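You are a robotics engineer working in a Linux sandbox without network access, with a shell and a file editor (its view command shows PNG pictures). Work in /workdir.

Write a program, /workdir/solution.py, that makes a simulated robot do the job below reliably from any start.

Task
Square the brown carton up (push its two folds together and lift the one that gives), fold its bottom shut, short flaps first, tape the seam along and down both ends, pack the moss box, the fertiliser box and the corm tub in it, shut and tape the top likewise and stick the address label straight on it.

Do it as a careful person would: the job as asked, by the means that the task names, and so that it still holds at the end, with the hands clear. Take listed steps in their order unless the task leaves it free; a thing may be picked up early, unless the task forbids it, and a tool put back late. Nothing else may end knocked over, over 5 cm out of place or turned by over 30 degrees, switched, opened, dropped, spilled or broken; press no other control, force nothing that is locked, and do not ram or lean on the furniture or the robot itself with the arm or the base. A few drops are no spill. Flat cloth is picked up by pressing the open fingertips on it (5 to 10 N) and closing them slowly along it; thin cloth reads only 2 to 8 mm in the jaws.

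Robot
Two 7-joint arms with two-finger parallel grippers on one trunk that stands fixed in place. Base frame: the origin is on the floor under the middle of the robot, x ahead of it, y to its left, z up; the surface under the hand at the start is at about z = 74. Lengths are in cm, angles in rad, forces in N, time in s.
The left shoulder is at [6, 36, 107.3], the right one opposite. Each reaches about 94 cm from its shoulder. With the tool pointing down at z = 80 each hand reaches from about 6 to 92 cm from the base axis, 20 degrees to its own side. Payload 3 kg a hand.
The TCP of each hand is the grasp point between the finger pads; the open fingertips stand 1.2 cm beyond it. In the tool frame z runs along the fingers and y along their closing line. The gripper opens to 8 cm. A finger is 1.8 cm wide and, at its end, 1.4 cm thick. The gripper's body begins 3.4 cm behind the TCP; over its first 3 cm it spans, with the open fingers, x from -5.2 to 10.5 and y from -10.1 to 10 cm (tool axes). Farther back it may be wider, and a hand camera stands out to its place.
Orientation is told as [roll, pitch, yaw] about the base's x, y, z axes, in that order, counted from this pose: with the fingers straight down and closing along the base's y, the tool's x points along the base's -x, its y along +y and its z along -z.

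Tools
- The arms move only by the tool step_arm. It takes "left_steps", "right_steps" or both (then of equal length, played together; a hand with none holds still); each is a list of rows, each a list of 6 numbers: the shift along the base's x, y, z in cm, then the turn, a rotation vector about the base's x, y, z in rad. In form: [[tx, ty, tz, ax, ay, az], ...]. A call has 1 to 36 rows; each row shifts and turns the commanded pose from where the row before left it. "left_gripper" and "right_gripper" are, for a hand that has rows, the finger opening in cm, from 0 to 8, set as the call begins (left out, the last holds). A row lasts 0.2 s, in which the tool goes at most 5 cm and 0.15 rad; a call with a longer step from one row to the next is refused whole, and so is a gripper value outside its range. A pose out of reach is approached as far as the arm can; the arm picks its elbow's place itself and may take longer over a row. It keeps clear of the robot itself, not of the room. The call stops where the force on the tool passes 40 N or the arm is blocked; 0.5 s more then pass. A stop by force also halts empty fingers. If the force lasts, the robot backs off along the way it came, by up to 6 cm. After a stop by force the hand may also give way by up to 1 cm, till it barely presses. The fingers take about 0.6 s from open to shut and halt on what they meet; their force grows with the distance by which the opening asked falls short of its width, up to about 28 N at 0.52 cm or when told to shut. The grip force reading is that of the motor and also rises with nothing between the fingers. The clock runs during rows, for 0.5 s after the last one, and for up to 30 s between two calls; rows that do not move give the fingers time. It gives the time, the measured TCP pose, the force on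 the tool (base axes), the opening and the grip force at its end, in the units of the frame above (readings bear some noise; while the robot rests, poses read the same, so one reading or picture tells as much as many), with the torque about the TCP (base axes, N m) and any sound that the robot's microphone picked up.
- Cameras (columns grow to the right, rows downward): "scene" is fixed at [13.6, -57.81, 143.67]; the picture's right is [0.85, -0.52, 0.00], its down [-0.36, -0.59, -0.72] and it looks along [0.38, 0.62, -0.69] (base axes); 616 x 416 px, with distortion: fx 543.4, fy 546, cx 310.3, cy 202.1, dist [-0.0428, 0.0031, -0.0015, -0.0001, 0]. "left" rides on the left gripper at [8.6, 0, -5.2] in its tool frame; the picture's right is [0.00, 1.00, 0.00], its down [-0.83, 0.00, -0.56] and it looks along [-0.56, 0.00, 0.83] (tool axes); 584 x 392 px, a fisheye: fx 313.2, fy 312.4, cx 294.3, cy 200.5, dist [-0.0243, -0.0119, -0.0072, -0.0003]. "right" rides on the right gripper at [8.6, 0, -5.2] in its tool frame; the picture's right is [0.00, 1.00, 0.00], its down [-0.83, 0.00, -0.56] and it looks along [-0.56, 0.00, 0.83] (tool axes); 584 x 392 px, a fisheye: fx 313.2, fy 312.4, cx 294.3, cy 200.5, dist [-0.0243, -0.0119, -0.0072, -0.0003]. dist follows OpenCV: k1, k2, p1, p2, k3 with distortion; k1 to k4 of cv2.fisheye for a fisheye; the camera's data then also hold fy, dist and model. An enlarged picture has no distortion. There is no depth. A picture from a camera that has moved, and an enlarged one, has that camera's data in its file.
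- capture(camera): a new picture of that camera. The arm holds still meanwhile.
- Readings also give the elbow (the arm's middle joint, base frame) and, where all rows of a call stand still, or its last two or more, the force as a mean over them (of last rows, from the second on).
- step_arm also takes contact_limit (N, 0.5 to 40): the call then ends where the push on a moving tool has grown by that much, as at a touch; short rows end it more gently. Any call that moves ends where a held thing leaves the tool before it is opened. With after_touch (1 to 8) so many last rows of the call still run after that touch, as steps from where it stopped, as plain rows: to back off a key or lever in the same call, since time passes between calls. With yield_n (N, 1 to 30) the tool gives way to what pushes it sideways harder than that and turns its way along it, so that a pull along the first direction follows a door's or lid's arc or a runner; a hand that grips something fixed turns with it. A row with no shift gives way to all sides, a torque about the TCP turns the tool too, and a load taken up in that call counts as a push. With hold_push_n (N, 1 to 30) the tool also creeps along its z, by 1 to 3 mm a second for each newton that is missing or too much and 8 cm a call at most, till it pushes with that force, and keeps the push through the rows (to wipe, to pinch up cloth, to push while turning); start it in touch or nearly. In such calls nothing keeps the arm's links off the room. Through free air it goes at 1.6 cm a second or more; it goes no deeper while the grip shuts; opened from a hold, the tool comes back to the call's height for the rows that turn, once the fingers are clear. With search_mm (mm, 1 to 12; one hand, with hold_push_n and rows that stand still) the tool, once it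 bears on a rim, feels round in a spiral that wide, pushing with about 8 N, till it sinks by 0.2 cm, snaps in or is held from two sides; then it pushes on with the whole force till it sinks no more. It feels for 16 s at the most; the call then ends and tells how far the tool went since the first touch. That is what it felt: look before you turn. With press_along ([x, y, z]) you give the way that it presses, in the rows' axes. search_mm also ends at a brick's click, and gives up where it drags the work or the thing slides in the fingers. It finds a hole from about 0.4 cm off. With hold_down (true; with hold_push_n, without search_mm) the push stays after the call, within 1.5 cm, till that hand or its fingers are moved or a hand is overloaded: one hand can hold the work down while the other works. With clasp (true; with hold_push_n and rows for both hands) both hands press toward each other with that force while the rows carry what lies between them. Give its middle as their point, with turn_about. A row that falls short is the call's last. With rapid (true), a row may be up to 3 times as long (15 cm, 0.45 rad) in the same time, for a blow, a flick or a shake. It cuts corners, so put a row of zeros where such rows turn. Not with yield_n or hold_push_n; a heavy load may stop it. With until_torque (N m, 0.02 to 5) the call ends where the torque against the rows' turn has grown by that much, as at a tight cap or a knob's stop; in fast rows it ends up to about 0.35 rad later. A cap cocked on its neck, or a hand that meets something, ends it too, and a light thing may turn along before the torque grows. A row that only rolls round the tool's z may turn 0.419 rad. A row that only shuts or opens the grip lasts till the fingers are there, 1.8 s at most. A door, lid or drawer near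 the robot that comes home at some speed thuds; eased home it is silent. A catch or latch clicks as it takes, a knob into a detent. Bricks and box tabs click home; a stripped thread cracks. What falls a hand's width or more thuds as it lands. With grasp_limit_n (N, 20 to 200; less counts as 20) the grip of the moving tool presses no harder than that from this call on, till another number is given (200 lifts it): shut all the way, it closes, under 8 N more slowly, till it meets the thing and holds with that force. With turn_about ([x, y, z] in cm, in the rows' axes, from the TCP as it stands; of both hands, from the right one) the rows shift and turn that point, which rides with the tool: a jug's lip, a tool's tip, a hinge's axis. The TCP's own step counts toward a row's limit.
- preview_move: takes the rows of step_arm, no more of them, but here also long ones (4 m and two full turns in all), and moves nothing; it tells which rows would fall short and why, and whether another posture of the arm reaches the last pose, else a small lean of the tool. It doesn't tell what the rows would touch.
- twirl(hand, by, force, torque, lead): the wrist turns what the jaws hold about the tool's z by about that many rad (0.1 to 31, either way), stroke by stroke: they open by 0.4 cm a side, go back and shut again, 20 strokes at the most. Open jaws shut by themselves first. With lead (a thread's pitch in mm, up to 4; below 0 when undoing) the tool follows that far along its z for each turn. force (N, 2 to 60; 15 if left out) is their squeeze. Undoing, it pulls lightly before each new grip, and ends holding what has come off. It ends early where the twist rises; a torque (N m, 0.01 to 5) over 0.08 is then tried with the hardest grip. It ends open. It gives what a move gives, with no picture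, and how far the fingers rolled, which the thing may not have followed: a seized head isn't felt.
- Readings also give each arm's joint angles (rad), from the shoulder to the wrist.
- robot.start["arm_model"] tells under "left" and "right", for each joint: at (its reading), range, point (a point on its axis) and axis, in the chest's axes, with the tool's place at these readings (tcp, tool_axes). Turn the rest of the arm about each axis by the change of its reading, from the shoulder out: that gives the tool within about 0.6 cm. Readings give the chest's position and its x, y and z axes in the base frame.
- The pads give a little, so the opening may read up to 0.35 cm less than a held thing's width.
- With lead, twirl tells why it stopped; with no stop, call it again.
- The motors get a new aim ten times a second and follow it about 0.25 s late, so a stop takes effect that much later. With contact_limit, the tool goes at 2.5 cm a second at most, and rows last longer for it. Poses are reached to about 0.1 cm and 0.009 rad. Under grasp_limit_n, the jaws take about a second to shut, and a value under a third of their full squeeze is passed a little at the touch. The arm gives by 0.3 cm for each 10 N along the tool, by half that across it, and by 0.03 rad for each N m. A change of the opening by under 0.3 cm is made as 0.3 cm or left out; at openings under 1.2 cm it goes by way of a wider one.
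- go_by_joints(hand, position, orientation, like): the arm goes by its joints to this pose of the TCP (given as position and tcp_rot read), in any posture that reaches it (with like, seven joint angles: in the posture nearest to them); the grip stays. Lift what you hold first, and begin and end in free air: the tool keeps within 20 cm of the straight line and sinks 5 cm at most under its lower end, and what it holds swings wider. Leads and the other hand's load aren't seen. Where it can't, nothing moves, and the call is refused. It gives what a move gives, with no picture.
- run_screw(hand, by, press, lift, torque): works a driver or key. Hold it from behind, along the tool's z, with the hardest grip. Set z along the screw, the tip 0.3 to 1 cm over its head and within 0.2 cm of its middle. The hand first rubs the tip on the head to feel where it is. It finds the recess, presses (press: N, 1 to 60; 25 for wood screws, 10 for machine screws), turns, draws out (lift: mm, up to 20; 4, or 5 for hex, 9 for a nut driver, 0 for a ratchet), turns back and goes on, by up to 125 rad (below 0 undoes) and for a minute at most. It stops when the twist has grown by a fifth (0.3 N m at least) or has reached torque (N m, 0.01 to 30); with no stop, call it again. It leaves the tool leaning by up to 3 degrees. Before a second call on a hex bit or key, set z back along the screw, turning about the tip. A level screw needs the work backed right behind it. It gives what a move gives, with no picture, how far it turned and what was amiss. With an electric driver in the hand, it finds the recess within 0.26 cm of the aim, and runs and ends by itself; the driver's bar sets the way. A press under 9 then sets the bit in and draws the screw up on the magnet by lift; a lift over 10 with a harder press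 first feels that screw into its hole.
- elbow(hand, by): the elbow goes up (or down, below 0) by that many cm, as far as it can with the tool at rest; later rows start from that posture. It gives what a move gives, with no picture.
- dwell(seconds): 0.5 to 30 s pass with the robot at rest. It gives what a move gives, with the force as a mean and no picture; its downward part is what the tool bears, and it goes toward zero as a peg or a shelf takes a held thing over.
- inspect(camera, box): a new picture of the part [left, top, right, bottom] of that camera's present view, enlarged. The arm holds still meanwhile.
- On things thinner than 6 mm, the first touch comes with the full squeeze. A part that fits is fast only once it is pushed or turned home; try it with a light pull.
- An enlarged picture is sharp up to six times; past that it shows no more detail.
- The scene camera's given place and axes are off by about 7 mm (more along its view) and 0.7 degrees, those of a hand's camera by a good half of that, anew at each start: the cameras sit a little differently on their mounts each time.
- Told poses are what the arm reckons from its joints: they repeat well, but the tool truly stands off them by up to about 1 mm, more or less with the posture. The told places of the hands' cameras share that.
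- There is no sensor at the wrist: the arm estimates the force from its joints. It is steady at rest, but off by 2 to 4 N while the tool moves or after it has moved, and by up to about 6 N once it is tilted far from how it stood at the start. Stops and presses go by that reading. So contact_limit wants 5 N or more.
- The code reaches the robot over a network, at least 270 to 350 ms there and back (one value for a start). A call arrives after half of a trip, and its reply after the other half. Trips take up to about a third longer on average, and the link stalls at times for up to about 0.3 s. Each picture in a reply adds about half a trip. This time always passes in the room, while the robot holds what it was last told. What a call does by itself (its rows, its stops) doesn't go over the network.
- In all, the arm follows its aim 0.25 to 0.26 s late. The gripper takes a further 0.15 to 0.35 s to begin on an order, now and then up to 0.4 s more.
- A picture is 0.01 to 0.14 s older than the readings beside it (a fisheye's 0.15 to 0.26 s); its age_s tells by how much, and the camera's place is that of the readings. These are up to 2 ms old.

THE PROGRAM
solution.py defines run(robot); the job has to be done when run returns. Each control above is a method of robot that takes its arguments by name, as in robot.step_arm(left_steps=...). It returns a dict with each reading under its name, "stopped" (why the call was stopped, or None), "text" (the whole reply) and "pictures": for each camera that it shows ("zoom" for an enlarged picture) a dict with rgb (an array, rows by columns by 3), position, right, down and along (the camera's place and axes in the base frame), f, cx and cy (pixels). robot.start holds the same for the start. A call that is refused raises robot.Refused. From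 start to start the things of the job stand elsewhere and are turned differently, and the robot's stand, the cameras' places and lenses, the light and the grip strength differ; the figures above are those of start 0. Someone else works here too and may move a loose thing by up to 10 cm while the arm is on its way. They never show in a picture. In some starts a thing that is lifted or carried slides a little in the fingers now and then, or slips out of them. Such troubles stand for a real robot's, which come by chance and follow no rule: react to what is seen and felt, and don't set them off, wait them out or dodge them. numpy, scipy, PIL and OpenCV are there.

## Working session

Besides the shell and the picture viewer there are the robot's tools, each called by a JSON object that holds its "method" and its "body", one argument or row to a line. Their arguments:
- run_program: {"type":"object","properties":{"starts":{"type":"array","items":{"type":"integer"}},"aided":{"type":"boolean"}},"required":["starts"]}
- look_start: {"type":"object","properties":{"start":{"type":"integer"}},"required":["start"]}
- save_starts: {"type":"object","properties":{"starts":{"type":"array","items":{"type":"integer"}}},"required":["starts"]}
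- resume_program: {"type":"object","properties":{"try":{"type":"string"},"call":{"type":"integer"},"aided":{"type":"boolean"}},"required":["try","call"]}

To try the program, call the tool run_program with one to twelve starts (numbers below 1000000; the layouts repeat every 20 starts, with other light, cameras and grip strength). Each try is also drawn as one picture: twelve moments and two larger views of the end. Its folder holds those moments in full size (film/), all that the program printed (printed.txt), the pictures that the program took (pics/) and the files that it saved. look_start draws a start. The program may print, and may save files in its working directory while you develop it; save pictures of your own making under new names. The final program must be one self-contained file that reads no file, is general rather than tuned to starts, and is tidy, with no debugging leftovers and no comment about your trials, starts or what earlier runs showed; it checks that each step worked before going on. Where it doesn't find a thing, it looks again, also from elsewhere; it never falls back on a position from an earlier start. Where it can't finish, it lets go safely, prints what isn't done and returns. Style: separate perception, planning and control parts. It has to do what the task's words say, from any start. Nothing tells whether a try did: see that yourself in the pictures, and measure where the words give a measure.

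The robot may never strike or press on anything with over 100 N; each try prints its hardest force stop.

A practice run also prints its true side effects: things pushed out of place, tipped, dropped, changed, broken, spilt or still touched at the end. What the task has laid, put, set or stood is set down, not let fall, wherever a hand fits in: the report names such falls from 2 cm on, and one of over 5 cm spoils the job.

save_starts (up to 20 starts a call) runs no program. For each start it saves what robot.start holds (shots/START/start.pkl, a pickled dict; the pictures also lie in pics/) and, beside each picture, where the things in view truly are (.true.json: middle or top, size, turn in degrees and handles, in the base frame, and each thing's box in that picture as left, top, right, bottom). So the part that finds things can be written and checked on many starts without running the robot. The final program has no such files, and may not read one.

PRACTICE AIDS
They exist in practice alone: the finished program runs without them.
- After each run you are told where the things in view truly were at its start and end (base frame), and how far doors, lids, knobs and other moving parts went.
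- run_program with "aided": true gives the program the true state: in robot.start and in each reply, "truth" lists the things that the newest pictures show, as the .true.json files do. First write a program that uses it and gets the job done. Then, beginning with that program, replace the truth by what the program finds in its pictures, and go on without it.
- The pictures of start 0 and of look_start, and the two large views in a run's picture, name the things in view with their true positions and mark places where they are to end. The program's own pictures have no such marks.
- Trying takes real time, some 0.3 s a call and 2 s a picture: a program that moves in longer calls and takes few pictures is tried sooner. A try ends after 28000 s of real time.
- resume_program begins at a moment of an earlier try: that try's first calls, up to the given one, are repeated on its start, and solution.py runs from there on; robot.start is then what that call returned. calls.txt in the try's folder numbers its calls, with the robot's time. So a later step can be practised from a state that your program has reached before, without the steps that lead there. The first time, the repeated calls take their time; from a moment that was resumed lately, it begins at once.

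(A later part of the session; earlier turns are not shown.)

View /tmp/a.png

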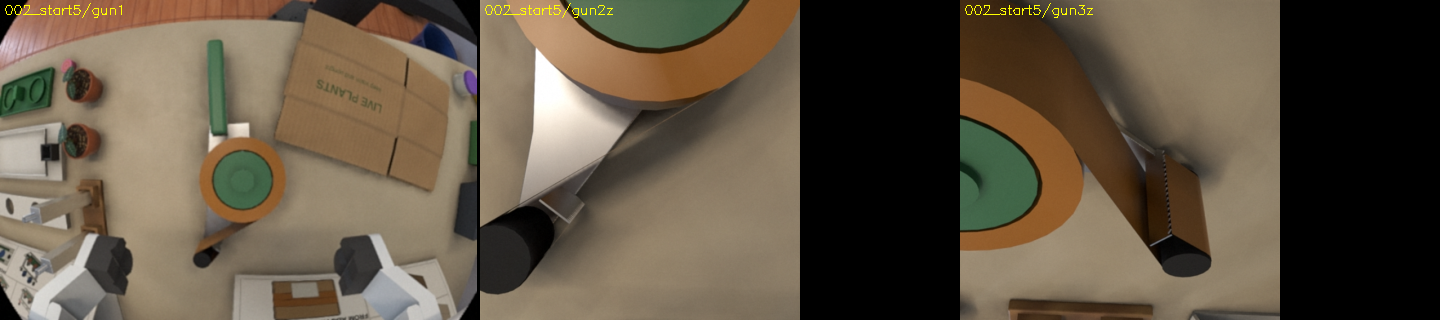

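```bash
cd /workdir; ls; cat dev/base.py; cat dev/p1.py
```

```text
dev
last
lg
mk
pics
runs
shots
solution.py
start0
import math
import numpy as np
import cv2
from scipy.spatial.transform import Rotation as Rot

R_DOWN = np.diag([-1.0, 1.0, -1.0])
def V(*a): return np.array(a, float)
def unit(v):
    v = np.asarray(v, float); return v / np.linalg.norm(v)
def rot(axis, a): return Rot.from_rotvec(unit(axis) * a).as_matrix()
def rx(d): return rot([1,0,0], math.radians(d))
def ry(d): return rot([0,1,0], math.radians(d))
def rz(d): return rot([0,0,1], math.radians(d))
def rpy2R(r): return Rot.from_euler('xyz', r).as_matrix() @ R_DOWN
def R2rpy(R): return Rot.from_matrix(R @ R_DOWN.T).as_euler('xyz')
def rvec(R): return Rot.from_matrix(R).as_rotvec()
def frame_zx(z, x):
    z = unit(z); x = unit(np.asarray(x, float) - z * (z @ np.asarray(x, float)))
    return np.column_stack([x, np.cross(z, x), z])
def frame_zy(z, y):
    z = unit(z); y = unit(np.asarray(y, float) - z * (z @ np.asarray(y, float)))
    return np.column_stack([np.cross(y, z), y, z])
CAM_P = V(8.6, 0, -5.2)
CAM_R = np.column_stack([V(0,1,0), V(-0.8272,0,-0.562), V(-0.562,0,0.8272)])
def look_pose(eye, target, down):
    z = unit(np.asarray(target, float) - eye)
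    C = frame_zy(z, down)
    R = C @ CAM_R.T
    u,_,vt = np.linalg.svd(R); R = u@vt
    return np.asarray(eye, float) - R @ CAM_P, R

class Abort(Exception): pass
class Bot:
    def __init__(s, robot):
        s.r = robot; s.last = robot.start; s.n = 0
        s.cmd = {h: s.pose(h) for h in ('left', 'right')}
    def pose(s, h):
        return V(*s.last[h + '_position']), rpy2R(s.last[h + '_tcp_rot'])
    def force(s, h): return V(*s.last[h + '_ft_force'])
    def show(s, tag=''):
        L = s.last
        print(tag, 't=%.1f' % L['t'], 'STOP' if L.get('stopped') else '')
        for h in ('left', 'right'):
            print('   ', h[0], L[h + '_position'], L[h + '_tcp_rot'], 'F', L[h + '_ft_force'], 'op', L[h + '_opening'], L[h + '_grip_force'], 'q', np.round(L[h + '_joint angles'], 2).tolist())
    def move(s, left=None, right=None, v=4.0, w=0.13, lg=None, rg=None, **kw):
        paths = {}
        for h, p in (('left', left), ('right', right)):
            if p is not None:
                paths[h] = [s.cmd[h]] + (list(p) if isinstance(p, list) else [p])
        m = max(len(p) for p in paths.values())
        rows = {h: [] for h in paths}
        for i in range(m - 1):
            d = {}
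            for h, p in paths.items():
                a, b = p[min(i, len(p) - 1)], p[min(i + 1, len(p) - 1)]
                d[h] = (np.asarray(b[0], float) - a[0], rvec(b[1] @ a[1].T))
            n = max(1, *[math.ceil(max(np.linalg.norm(t) / v, np.linalg.norm(r) / w) - 1e-6) for t, r in d.values()])
            for h, (t, r) in d.items():
                rows[h] += [[float(x) for x in np.r_[t, r] / n]] * n
        N = len(next(iter(rows.values())))
        for k in range(0, N, 36):
            a = {h + '_steps': rows[h][k:k + 36] for h in rows}
            if lg is not None: a['left_gripper'] = lg
            if rg is not None: a['right_gripper'] = rg
            s.last = s.r.step_arm(**a, **kw)
            if s.last['stopped']:
                for h in paths: s.cmd[h] = s.pose(h)
                if 'contact_limit' not in kw:
                    print('stopped:', s.last['stopped'][:120]); s.show(); tru(s,'stop',cams=('scene','left','right'),name='stop'); raise Abort()
                return False
        for h, p in paths.items():
            s.cmd[h] = (np.asarray(p[-1][0], float), p[-1][1])
            q, Q = s.pose(h); dp = np.linalg.norm(q-s.cmd[h][0]); dr = np.linalg.norm(rvec(Q@s.cmd[h][1].T))
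            if dp > 0.5+np.linalg.norm(s.force(h))/15 or dr > 0.08:
                print('SHORT', h, round(dp,2), round(dr,3), s.last['text'][:300]); s.show(); raise Abort()
        return True
    def joints(s, h, p, R, like=None):
        kw = {} if like is None else {'like': [float(x) for x in like]}
        s.last = s.r.go_by_joints(hand=h, position=[float(x) for x in p], orientation=[float(x) for x in R2rpy(R)], **kw)
        s.cmd[h] = s.pose(h)
    def snap(s, cam, name=None, box=None):
        rep = s.r.capture(camera=cam) if box is None else s.r.inspect(camera=cam, box=[int(b) for b in box])
        pic = rep['pictures'][cam if box is None else 'zoom']
        if name:
            import pickle
            cv2.imwrite(name + '.png', pic['rgb'][:, :, ::-1])
            pickle.dump({'pic': pic, 'last': {k: v for k, v in s.last.items() if k != 'pictures'}, 'truth': rep.get('truth')}, open(name + '.pkl', 'wb'))
        return pic

def tru(b, tag='', cams=('scene',), name=None):
    T = {}
    for c in cams:
        rep = b.r.capture(camera=c)
        for x in rep.get('truth') or []: T[x['name']] = x
        if name: cv2.imwrite('%s_%s.png' % (name, c), rep['pictures'][c]['rgb'][:, :, ::-1])
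    s = ''
    for n, x in sorted(T.items()):
        if n == 'brown carton': s += 'C%s y%s t%s ' % (x['centre'], x['yaw'], x['tilt'])
        elif 'now' in x: s += ''.join(w[0] for w in n.split()[2:]).upper() + '=%g ' % x['now']
        elif not any(k in n for k in ('moss', 'fert', 'corm', 'label', 'gun', 'leaflet', 'post', 'inside', 'pot')): s += '[%s %s]' % (n, x)
    L = b.last
    print('##', tag, s, 'FL', L['left_ft_force'], 'FR', L['right_ft_force'])
    return T
def truth0(robot):
    return {x['name']: x for x in robot.start['truth']}

_print = print
def print(*a):
    with open('log.txt', 'a') as f: _print(*a, file=f)
X, Y, Z = np.eye(3)
def dirv(d): return V(math.cos(math.radians(d)), math.sin(math.radians(d)), 0)
def guntruth(b, tag, cam='right', name=None):
    rep = b.r.capture(camera=cam)
    if name: cv2.imwrite(name + '.png', rep['pictures'][cam]['rgb'][:, :, ::-1])
    g = [x for x in rep.get('truth') or [] if 'tape' in x['name']]
    p, R = b.pose('right'); L = b.last
    print('##', tag, [(x['name'][:12], np.round((V(*x['centre']) - p) @ R, 1).tolist(), x['yaw'], x['tilt']) for x in g], 'F', L['right_ft_force'], 'M', L['right_moment'], 'op', L['right_opening'], L['right_grip_force'], [l for l in L['text'].split('\n') if 'sound' in l or 'hear' in l])
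def lean(axis, d): return rot(axis, math.radians(d))
def cpose(b, tag='', name=None, cams=('left','right')):
    T = tru(b, tag, cams=cams, name=name); g = lambda n: T.get('brown carton '+n)
    e = t = None
    for n,s in (('front top flap',1),('front bottom flap',-1),('back top flap',-1),('back bottom flap',1)):
        if g(n): e = s*unit(g(n)['axis']); break
    for n in ('left wall','right wall','back wall'):
        if g(n): t = -unit(g(n)['axis'])
    n = np.cross(e,t)
    if g('left wall') and g('right wall'): m = (V(*g('left wall')['centre'])+V(*g('right wall')['centre']))/2
    elif 'brown carton' in T and g('back wall'): m = (V(*T['brown carton']['centre'])+V(*g('back wall')['centre']))/2
    elif g('back wall'): m = V(*g('back wall')['centre'])-6.675*n
    else: m = V(*T['brown carton']['centre'])+6.675*n
    print('   m', np.round(m,2), 'e', np.round(e,2), 't', np.round(t,2))
    return m, e, t
def drag(b, c, e, c2, e2):
    def P(c,e,z): 
        R = frame_zx(-Z,-e); return (c-6*e+(z+1.05)*Z,R),(c+16*e+(z+1.45)*Z,R)
    def go(ps,**k): return b.move(left=[p[0] for p in ps], right=[p[1] for p in ps], **k)
    go([P(c,e,14)],lg=5,rg=5); go([P(c,e,2)],v=2); go([P(c,e,1.2)],v=0.3)
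    go([P(c,e,0.6)],v=0.15); print('drag', b.force('left'), b.force('right'))
    go([P(c2,e2,0.6)],v=1,w=0.05); print('drag', b.force('left'), b.force('right'))
    go([P(c2,e2,6)],v=2)
def square(b, c, e, top=133):
    a = np.cross(Z,e)
    R0 = frame_zx(-Z, -e)
    RLf = lambda t: lean(a,-t)@R0
    RR = lean(a, 4)@R0
    le = lambda R: R@V(-0.85,0,1.2)
    re = RR@V(0.85,0,1.2)
    O = c - 10*e
    def L(s, t=4, z=0.25): return (O+s*e+z*Z-le(RLf(t)), RLf(t))
    def Rr(s, z): return (O+s*e+z*Z-re, RR)
    b.move(left=L(-1,z=6), right=Rr(34,6), lg=3, rg=3)
    b.move(left=L(-1,z=2), right=Rr(34,2), v=2)
    b.move(left=[L(-1),L(-0.1)], right=[Rr(34,.9),Rr(33.3,.9)], v=0.3)
    b.move(right=Rr(30,.9), v=0.15, contact_limit=6)
    w = (b.cmd['right'][0]+re-O)@e; print('touch at', w)
    def rep(tag):
        r = b.pose('right')[0]+re-O
        tru(b,tag+' %.2f %.2f'%(r@e,r[2]), cams=('right',))
    def both(t, pre, tl=4, zl=0.25, dz=0.1):
        t = math.radians(t)
        return L(-0.1+13*(1-math.cos(t))+pre/2, tl, zl), Rr(w-pre/2, 0.35+dz+13*math.sin(t))
    def go(ps, **k): b.move(left=[p[0] for p in ps], right=[p[1] for p in ps], **k)
    go([both(2,1.4)], v=0.2)
    go([both(8,1.4)], v=0.3); rep('a8')
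    go([both(12,1.4),both(20,1.1),both(30,.8,4,.35),both(40,.7,10,.7),both(50,.5,17,.9)], v=0.7); rep('a50')
    go([both(60,.3,23,1.05),both(70,.2,27,1.15),both(79,.1,27,1.15)], v=0.7, w=0.06); rep('a79')
    s0 = 13*(1-math.cos(math.radians(79)))
    def arc(t, dn=0):
        t = math.radians(t); return Rr(w-13+s0+13*math.cos(t), 0.45+13*math.sin(t)-dn)
    b.move(right=arc(79,.6), v=0.2); rep('dn')
    p,R = b.cmd['left']
    b.move(left=[(p-1*e+1*Z,R),(p-5*e+20*Z,R),(p-14*e+25*Z,R0)], v=2)
    b.move(right=[arc(t,.55) for t in (90,100)]+[arc(110,.3),arc(120,0),arc(128,-.1)], v=1); rep('a128')
    b.move(right=[arc(138,-.15)], v=0.15, contact_limit=8); rep('top')
    b.move(right=[arc(t,-.15) for t in (130,120,110,100,90)], v=1); rep('b90')
    p = b.cmd['right'][0]
    b.move(right=[(p+1*e+1*Z,RR),(p+3*e+14*Z,RR)], v=1.5)
LIKE = {'left':[0.3,0.4,0.3,2.2,1.6,0.7,0.7], 'right':[0.3,0.5,-0.6,2.3,1.3,1.4,0.4]}
def side(i, p, tau, sw=0, edge=0.85, ax=None):
    t=math.radians(tau); R=frame_zx(math.sin(t)*i-math.cos(t)*Z, math.cos(t)*i+math.sin(t)*Z)
    if sw: R = lean(ax,sw)@R
    return p-R@V(edge,0,1.2),R
def go2(b, ps, **k): return b.move(left=[p[0] for p in ps], right=[p[1] for p in ps], **k)
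def to_sides(b, m, e):
    for h,i in (('left',e),('right',-e)):
        p = m-20*i; p[2]=108
        b.joints(h,*side(i,p,55),like=LIKE[h])
def turn(b, m, e, half0, half1, off, sgn, m2, e2, sw0=45):
    """half0/half1: (half depth, half height) before; off: clasp point (forward, up) from m; sgn +1 tips away from robot"""
    f = np.cross(Z,e)
    def P(mm, ee, ang, w, sw):
        ff = np.cross(Z,ee); Q = lean(-ee, sgn*ang)
        p = mm + Q@(off[0]*ff+off[1]*Z)
        return side(ee,p-w*ee,63,sgn*sw,ax=-ee), side(-ee,p+w*ee,63,sgn*sw,ax=-ee)
    hi = m+0; hi[2] = 100
    go2(b,[P(hi,e,0,13,-sw0),P(m,e,0,13,-sw0)],lg=3,rg=3, v=3)
    go2(b,[P(m,e,0,11,-sw0)],v=1); go2(b,[P(m,e,0,9.85,-sw0)],v=0.2)
    cpose(b,'clasp')
    path=[]
    for ang in range(0,91,10):
        k=ang/90; r=math.radians(ang); mm=m+(m2-m)*k; ee=unit(e+(e2-e)*k)
        mm[2]=74+half0[1]*math.cos(r)+half0[0]*math.sin(r)+0.8
        path.append(P(mm,ee,ang,9.85,ang-sw0))
    go2(b,path,v=1.5,w=0.1); cpose(b,'turned',name='turned')
    mm[2]=74+half0[0]+0.05
    go2(b,[P(mm,e2,90,9.85,90-sw0)],v=0.2); cpose(b,'down')
    go2(b,[P(mm,e2,90,10.8,90-sw0)],v=0.3); go2(b,[P(mm,e2,90,13,90-sw0)],v=1)
    hi = mm+0; hi[2]=100
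    go2(b,[P(hi,e2,90,14,45-0*sw0),P(hi,e2,90,14,0)])
def flap_pose(h, i, half, ang, r, tau, shift=0):
    a=math.radians(ang); t=math.radians(tau)
    p = h-half*i + r*(math.sin(a)*i+math.cos(a)*Z) + 0.35*(-math.cos(a)*i+math.sin(a)*Z) + shift*np.cross(Z,i)
    return side(i,p,tau,edge=-0.85 if ang>90-tau else 0.85)
def short_flaps(b, m, e, a0=-25):
    h = m+4.2*Z
    P = lambda *a: [flap_pose(h,i,10,*a) for i in (e,-e)]
    go2(b,[P(a0,4.5,60)],lg=4,rg=4, v=2)
    go2(b,[P(0,4,60),P(20,3.6,56),P(40,3,52),P(60,2.7,50),P(90,2.4,48),P(120,2.3,46)],v=0.5)
    go2(b,[P(150,2.3,44)],v=0.15); b.last=b.r.dwell(seconds=8)
    go2(b,[P(100,2.3,44),[(p-5*R[:,2]+2*Z,R) for p,R in P(100,2.3,44)]],v=0.5)
    go2(b,[[side(i,h-18*i+18*Z,50) for i in (e,-e)]])
def spin(P): return P[0], P[1]@np.diag([-1.,-1,1])
def long_flaps(b, m, e, a0=-25):
    h = m+4.55*Z; f=np.cross(Z,e)
    P = lambda a,r: [flap_pose(h,f,6.5,a,r,55,shift=1.5), spin(flap_pose(h,-f,6.5,a,r,20,shift=1.5))]
    l,r = P(a0,5)
    b.joints('right',r[0]+V(2,-8,14),r[1],like=[0.2,0.3,0,1.8,0,1.5,-3.0])
    b.joints('left',l[0]+V(-3,4,12),l[1],like=[1.0,0.1,0.3,2.4,-1.4,1.0,-0.8]); b.show()
    go2(b,[[(l[0]+5*Z,l[1]),(r[0]+5*Z,r[1])],P(a0,5)],v=2,lg=7,rg=7)
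    go2(b,[P(0,5),P(15,4.7)],v=0.5)
    for a,r in ((25,4.5),(35,4.2),(50,3.8),(80,3),(95,3)):
        go2(b,[P(a,r)],v=0.3); tru(b,'l%d'%a,cams=('left',))
    b.last=b.r.dwell(seconds=6); tru(b,'l92',cams=('left','right','scene'),name='l92')
    go2(b,[P(60,3.4),P(20,5),P(-10,12)],v=1)
def stand(b, m, e, m2, e2):
    def P(k, back=0, lift=0):
        ang=90*k; r=math.radians(ang); ee=unit(e+(e2-e)*k); f=np.cross(Z,ee); Q=lean(-ee,ang)
        mm=m+(m2-m)*k; mm[2]=74+6.85*math.cos(r)+11.05*math.sin(r)+lift
        R=Q@lean(-ee,-60)@frame_zy(-Z,ee)
        return mm+Q@(-10.17*ee-9.7*f+2*Z)-back*R[:,2], R
    p,R=P(0,5); b.joints('left',p+V(0,4,14),R,like=[1.1,0.3,0.3,2.3,-1.6,1.1,-0.5]); b.move(left=(p,R),lg=3,v=3)
    b.move(left=P(0,3),v=2); b.move(left=P(0),v=1)
    b.move(left=P(0),lg=0); b.last=b.r.dwell(seconds=1)
    b.move(left=[P(k/9,lift=min(3,k)) for k in range(1,10)],v=1.5,w=0.08); cpose(b,'k',cams=('left',))
    b.move(left=P(1,lift=0.6),v=1); b.move(left=P(1,lift=0.05),v=0.2)
    b.move(left=[P(1)]*4,lg=3); b.move(left=P(1,10),v=2)
GU=-5.0
def take_gun(b):
    b.joints('right',V(50,-42,104),R_DOWN,like=[0,0,0,2.2,0,1,0])
    G = tru(b,'gun',cams=('right',))['green tape gun']
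    g = V(*G['centre']); u = dirv(G['yaw']); v = np.cross(Z,u)
    P = g + GU*u - 1.8*v; R = frame_zx(-Z, -u)
    b.move(right=(P+8*Z,R), rg=6)
    b.move(right=(P+1*Z,R), v=2); b.move(right=(P,R), v=0.4)
    b.move(right=(P,R), rg=0); b.last=b.r.dwell(seconds=1)
    b.move(right=(P+18*Z,R), v=1); b.move(right=(P+32*Z,R), v=2); b.last=b.r.dwell(seconds=1); guntruth(b,'lift', name='g2')
    guntruth(b,'lift','scene')
```

```bash
cd /workdir; cat dev/r1.py; echo ------; cat dev/r2.py; echo ------; cat dev/kin.py; echo -----; cat dev/off.py; echo ----; cat dev/cam.py; cat mk last lg; ls runs
```

```text
def run(robot):
    try: main(Bot(robot), robot)
    except Abort: pass
def main(b, robot):
    T = truth0(robot)['brown carton']
    c = V(*T['centre']); c[2]=74; e=dirv(T['yaw'])
    drag(b, c, e, V(44,-9,74), -Y)
    T = tru(b,'dragged', cams=('scene','right'))['brown carton']
    c = V(*T['centre']); c[2]=74; e=dirv(T['yaw'])
    square(b,c,e)
    m,e,t = cpose(b,'sq')
    to_sides(b,m,e); b.show()
    turn(b,m,e,(11.05,6.85),None,(0,2),1,V(50,-19,0),-Y)
    m,e,t = cpose(b,'up',name='up')
    short_flaps(b,m,e,74+15.6)
------
def run(robot):
    try: main(Bot(robot), robot)
    except Abort: pass
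def main(b, robot):
    p,R=b.cmd['left']; b.move(left=(p+V(-2,10,6),R))
    take_gun(b)
    p,R=b.cmd['right']
    b.joints('left',*look_pose(V(50,-12,100),p+V(6,0,-8),-Z)); b.show()
    guntruth(b,'look','left',name='gl'); b.snap('left','glz',[200,110,380,290])
------
class Arm:
    """Kinematics of one arm, from the joint axes that the robot reports."""
    def __init__(self, model, chest, axes):
        A = np.array(axes, float).T
        self.q0 = np.array(model['at'])
        self.lo, self.hi = np.array(model['range']).T
        self.point = np.array(model['point']) @ A.T + chest
        axis = np.array(model['axis']) @ A.T
        self.axis = axis / np.linalg.norm(axis, axis=1)[:, None]
        self.tcp = A @ np.array(model['tcp']) + chest
        u, _, vt = np.linalg.svd(A @ np.array(model['tool_axes']).T)
        self.tool = u @ vt
        self.K = np.array([[[0, -z, y], [z, 0, -x], [-y, x, 0]] for x, y, z in self.axis])
        self.K2 = self.K @ self.K

    def fk(self, q):
        d = np.asarray(q) - self.q0
        turns = np.eye(3) + np.sin(d)[:, None, None] * self.K + (1 - np.cos(d))[:, None, None] * self.K2
        R, t = np.eye(3), np.zeros(3)
        points, axes = np.zeros((7, 3)), np.zeros((7, 3))
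        for i in range(7):
            points[i], axes[i] = R @ self.point[i] + t, R @ self.axis[i]
            R = R @ turns[i]
            t = points[i] - R @ self.point[i]
        return R @ self.tcp + t, R @ self.tool, points, axes

    def ik(self, p, R, q, margin=0.08, steps=40, centre=0.15):
        q = np.array(q, float)
        mid, half = (self.lo + self.hi) / 2, (self.hi - self.lo) / 2
        for k in range(steps):
            tp, tR, points, axes = self.fk(q)
            err = np.r_[(p - tp) / 30, rvec(R @ tR.T)]
            size = np.linalg.norm(err)
            if size < 1e-3 and k > 3:
                break
            J = np.vstack([np.cross(axes, tp - points).T / 30, axes.T])
            near = (q - mid) / half
            W = 1 / (1 + 20 * near ** 8)
            Jp = (J * W).T @ np.linalg.inv((J * W) @ J.T + 1e-4 * np.eye(6))
            drift = -centre * near ** 5 if k < steps - 6 else np.zeros(7)
            dq = Jp @ err + drift - Jp @ (J @ drift)
            q = np.clip(q + dq * min(1, 0.4 / (np.abs(dq).max() + 1e-9)), self.lo + margin, self.hi - margin)
        tp, tR, _, _ = self.fk(q)
        return q, np.linalg.norm(np.r_[(p - tp) / 30, rvec(R @ tR.T)]) < 0.01

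    def room(self, q):
        return float(np.minimum(q - self.lo, self.hi - q).min())
-----
import pickle,json,sys,os
D='/workdir/dev'
exec(open(D+'/base.py').read().split('_print = print')[0]); exec(open(D+'/kin.py').read())
S0=pickle.load(open(D+'/../shots/0/start.pkl','rb'))
ARM={h:Arm(S0['arm_model'][h],V(*S0['chest position']),S0['chest axes']) for h in ('left','right')}
X,Y,Z=np.eye(3)
rng=np.random.default_rng(0)
def best(h,path,n=12):
    a=ARM[h]; out=(-1,None)
    for i in range(n):
        q=a.q0 if i==0 else np.clip(a.q0+rng.normal(0,[.7,.5,.7,.4,1.3,.8,1.8]),a.lo+.1,a.hi-.1)
        qs=[]
        for p,R in path:
            q,ok=a.ik(p,R,q)
            if not ok or (qs and np.abs(q-qs[-1]).max()>1.0) or a.fk(q)[2][3][2]<95: break
            qs.append(q)
        else:
            m=min(a.room(q) for q in qs)
            if m>out[0]: out=(m,qs)
    return out
def dirv(d): return V(math.cos(math.radians(d)), math.sin(math.radians(d)), 0)
def lean(axis, d): return rot(axis, math.radians(d))
def rq(qs,idx=(0,-1)): return None if qs is None else [np.round(qs[i],1).tolist() for i in idx]
def skeleton(h,q):
    p,R,pts,ax=ARM[h].fk(q)
    # shoulder, elbow, wrist centre, joint 7 top, hand
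    S=ARM[h].S
    return p,R,pts,ax
def closest(p1,a1,p2,a2):
    n=np.cross(a1,a2); return p1+a1*(np.cross(p2-p1,a2)@n)/(n@n)
def spheres(h,q):
    p,R,pts,ax=ARM[h].fk(q)
    S=closest(pts[0],ax[0],pts[1],ax[1]); E=closest(pts[3],ax[3],pts[2],np.cross(ax[3],ax[2])); W=closest(pts[4],ax[4],pts[5],ax[5])
    E=pts[3]+ax[3]*((S-pts[3])@ax[3])
    z=R[:,2]; top=p-z*((p-W)@z+7)
    out=[(S+(E-S)*k,7) for k in np.linspace(0,1,6)]+[(E+(W-E)*k,6.5) for k in np.linspace(0,1,7)]
    out+=[(top+(p-12*z-top)*k,5) for k in np.linspace(0,1,4)]
    out+=[(p-7*z+R[:,1]*y,3.5) for y in (-7,-3,3,7)]+[(p+R@V(9,0,-6),2)]
    return np.array([o[0] for o in out]),np.array([o[1] for o in out])
def gap(ql,qr):
    a,ra=spheres('left',ql); c,rc=spheres('right',qr)
    d=np.linalg.norm(a[:,None]-c[None],axis=2)-ra[:,None]-rc[None]
    i=np.unravel_index(d.argmin(),d.shape); return d.min(),i
def side(i, p, tau, edge=0.85):
    t=math.radians(tau); R=frame_zx(math.sin(t)*i-math.cos(t)*Z, math.cos(t)*i+math.sin(t)*Z)
    return p-R@V(edge,0,1.2),R
def gp(roller,d,al,be=42,side=-1,gu=-5):
    be=math.radians(be); ut=V(side*math.cos(be),0,math.sin(be)); vt=V(0,-side,0); Gt=np.column_stack([ut,vt,np.cross(ut,vt)])
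    l=math.radians(al); u=-(math.cos(l)*Z+math.sin(l)*d); v=-(math.cos(l)*d-math.sin(l)*Z); w=np.cross(u,v)
    return roller-(14.15-gu)*u+3.25*v, np.column_stack([u,v,w])@Gt.T
def sols(h,P,n=40,mg=0.2):
    a=ARM[h]; out=[]
    for i in range(n):
        q=np.clip(a.q0+rng.normal(0,[.8,.6,.9,.4,1.3,.8,1.8]),a.lo+.1,a.hi-.1)
        q,ok=a.ik(*P,q,centre=0.05)
        if ok and a.room(q)>mg and spheres(h,q)[0][5][2]>100: out.append(q)
    return out
----
import numpy as np, cv2, pickle
def axes(pic):
    C=np.column_stack([pic['right'],pic['down'],pic['along']]).astype(float)
    u,_,vt=np.linalg.svd(C); return u@vt
def project(pic,P):
    P=np.asarray(P,float); q=(P-np.asarray(pic['position']))@axes(pic)
    x,y,z=q[...,0],q[...,1],q[...,2]
    m=pic.get('model'); k=pic.get('dist')
    if m=='fisheye':
        r=np.hypot(x,y)+1e-12; th=np.arctan2(r,z); t2=th*th
        d=th*(1+t2*(k[0]+t2*(k[1]+t2*(k[2]+t2*k[3])))); a,b=x/r*d,y/r*d
    else:
        a,b=x/z,y/z
        if m=='radial':
            r2=a*a+b*b; g=1+r2*(k[0]+r2*(k[1]+r2*k[4]))
            a,b=a*g+2*k[2]*a*b+k[3]*(r2+2*a*a),b*g+k[2]*(r2+2*b*b)+2*k[3]*a*b
    return np.stack([pic['f']*a+pic['cx'],pic.get('fy',pic['f'])*b+pic['cy']],-1)
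def ray(pic,uv):
    uv=np.asarray(uv,float); a=(uv[...,0]-pic['cx'])/pic['f']; b=(uv[...,1]-pic['cy'])/pic.get('fy',pic['f'])
    m=pic.get('model'); k=pic.get('dist')
    if m=='fisheye':
        d=np.hypot(a,b)+1e-12; th=d.copy()
        for _ in range(12):
            t2=th*th; th=d/(1+t2*(k[0]+t2*(k[1]+t2*(k[2]+t2*k[3]))))
        q=np.stack([a/d*np.sin(th),b/d*np.sin(th),np.cos(th)],-1)
    else:
        if m=='radial':
            a0,b0=a,b
            for _ in range(8):
                r2=a*a+b*b; g=1+r2*(k[0]+r2*(k[1]+r2*k[4]))
                a,b=(a0-2*k[2]*a*b-k[3]*(r2+2*a*a))/g,(b0-k[2]*(r2+2*b*b)-2*k[3]*a*b)/g
        q=np.stack([a,b,np.ones_like(a)],-1); q/=np.linalg.norm(q,axis=-1,keepdims=True)
    return q@axes(pic).T
def ortho(pic,o,e1,e2,r1,r2,res):
    s=np.arange(r1[0],r1[1],res); t=np.arange(r2[1],r2[0],-res)
    S,T=np.meshgrid(s,t); P=np.asarray(o)+S[...,None]*np.asarray(e1)+T[...,None]*np.asarray(e2)
    uv=project(pic,P).astype(np.float32)
    im=cv2.remap(pic['rgb'][:,:,::-1].copy(),uv[...,0],uv[...,1],cv2.INTER_CUBIC)
    return im
def grid(im,r1,r2,res,step=1):
    im=im.copy()
    for s in range(int(np.ceil(r1[0])),int(r1[1])+1):
        if s%step: continue
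        x=int((s-r1[0])/res); cv2.line(im,(x,0),(x,8),(0,255,255),1); cv2.putText(im,str(s),(x+1,20),0,0.35,(0,255,255),1)
        for t in range(int(np.ceil(r2[0])),int(r2[1])+1):
            if t%step==0: cv2.circle(im,(x,int((r2[1]-t)/res)),1,(255,255,0),-1)
    for t in range(int(np.ceil(r2[0])),int(r2[1])+1):
        if t%step==0: cv2.putText(im,str(t),(0,int((r2[1]-t)/res)+4),0,0.35,(0,255,255),1)
    return im
def load(f): return pickle.load(open(f,'rb'))
#!/bin/bash
cd /workdir; cat "$@" > solution.py
#!/bin/bash
ls -d /workdir/runs/* | sort | tail -${1:-1} | head -1
#!/bin/bash
cd $(/workdir/last); cat log.txt | sed -E 's/[A-Z]{3}=-?0(\.[0-9])? //g' | cut -c1-240
if [ $# -gt 0 ]; then c=$1; s=$2; shift; shift; python3 /workdir/dev/tile.py /tmp/a.png $c $s $(for f in "$@"; do echo $f.png; done); fi
002_start5
003_start18
004_start0
005_start16
006_start16
007_start16
008_start16
009_start16
010_start16
011_start16
012_start16
013_start16
014_start16
015_start16
016_start16
017_start16
018_start16
019_start16
020_start16
021_start16
```

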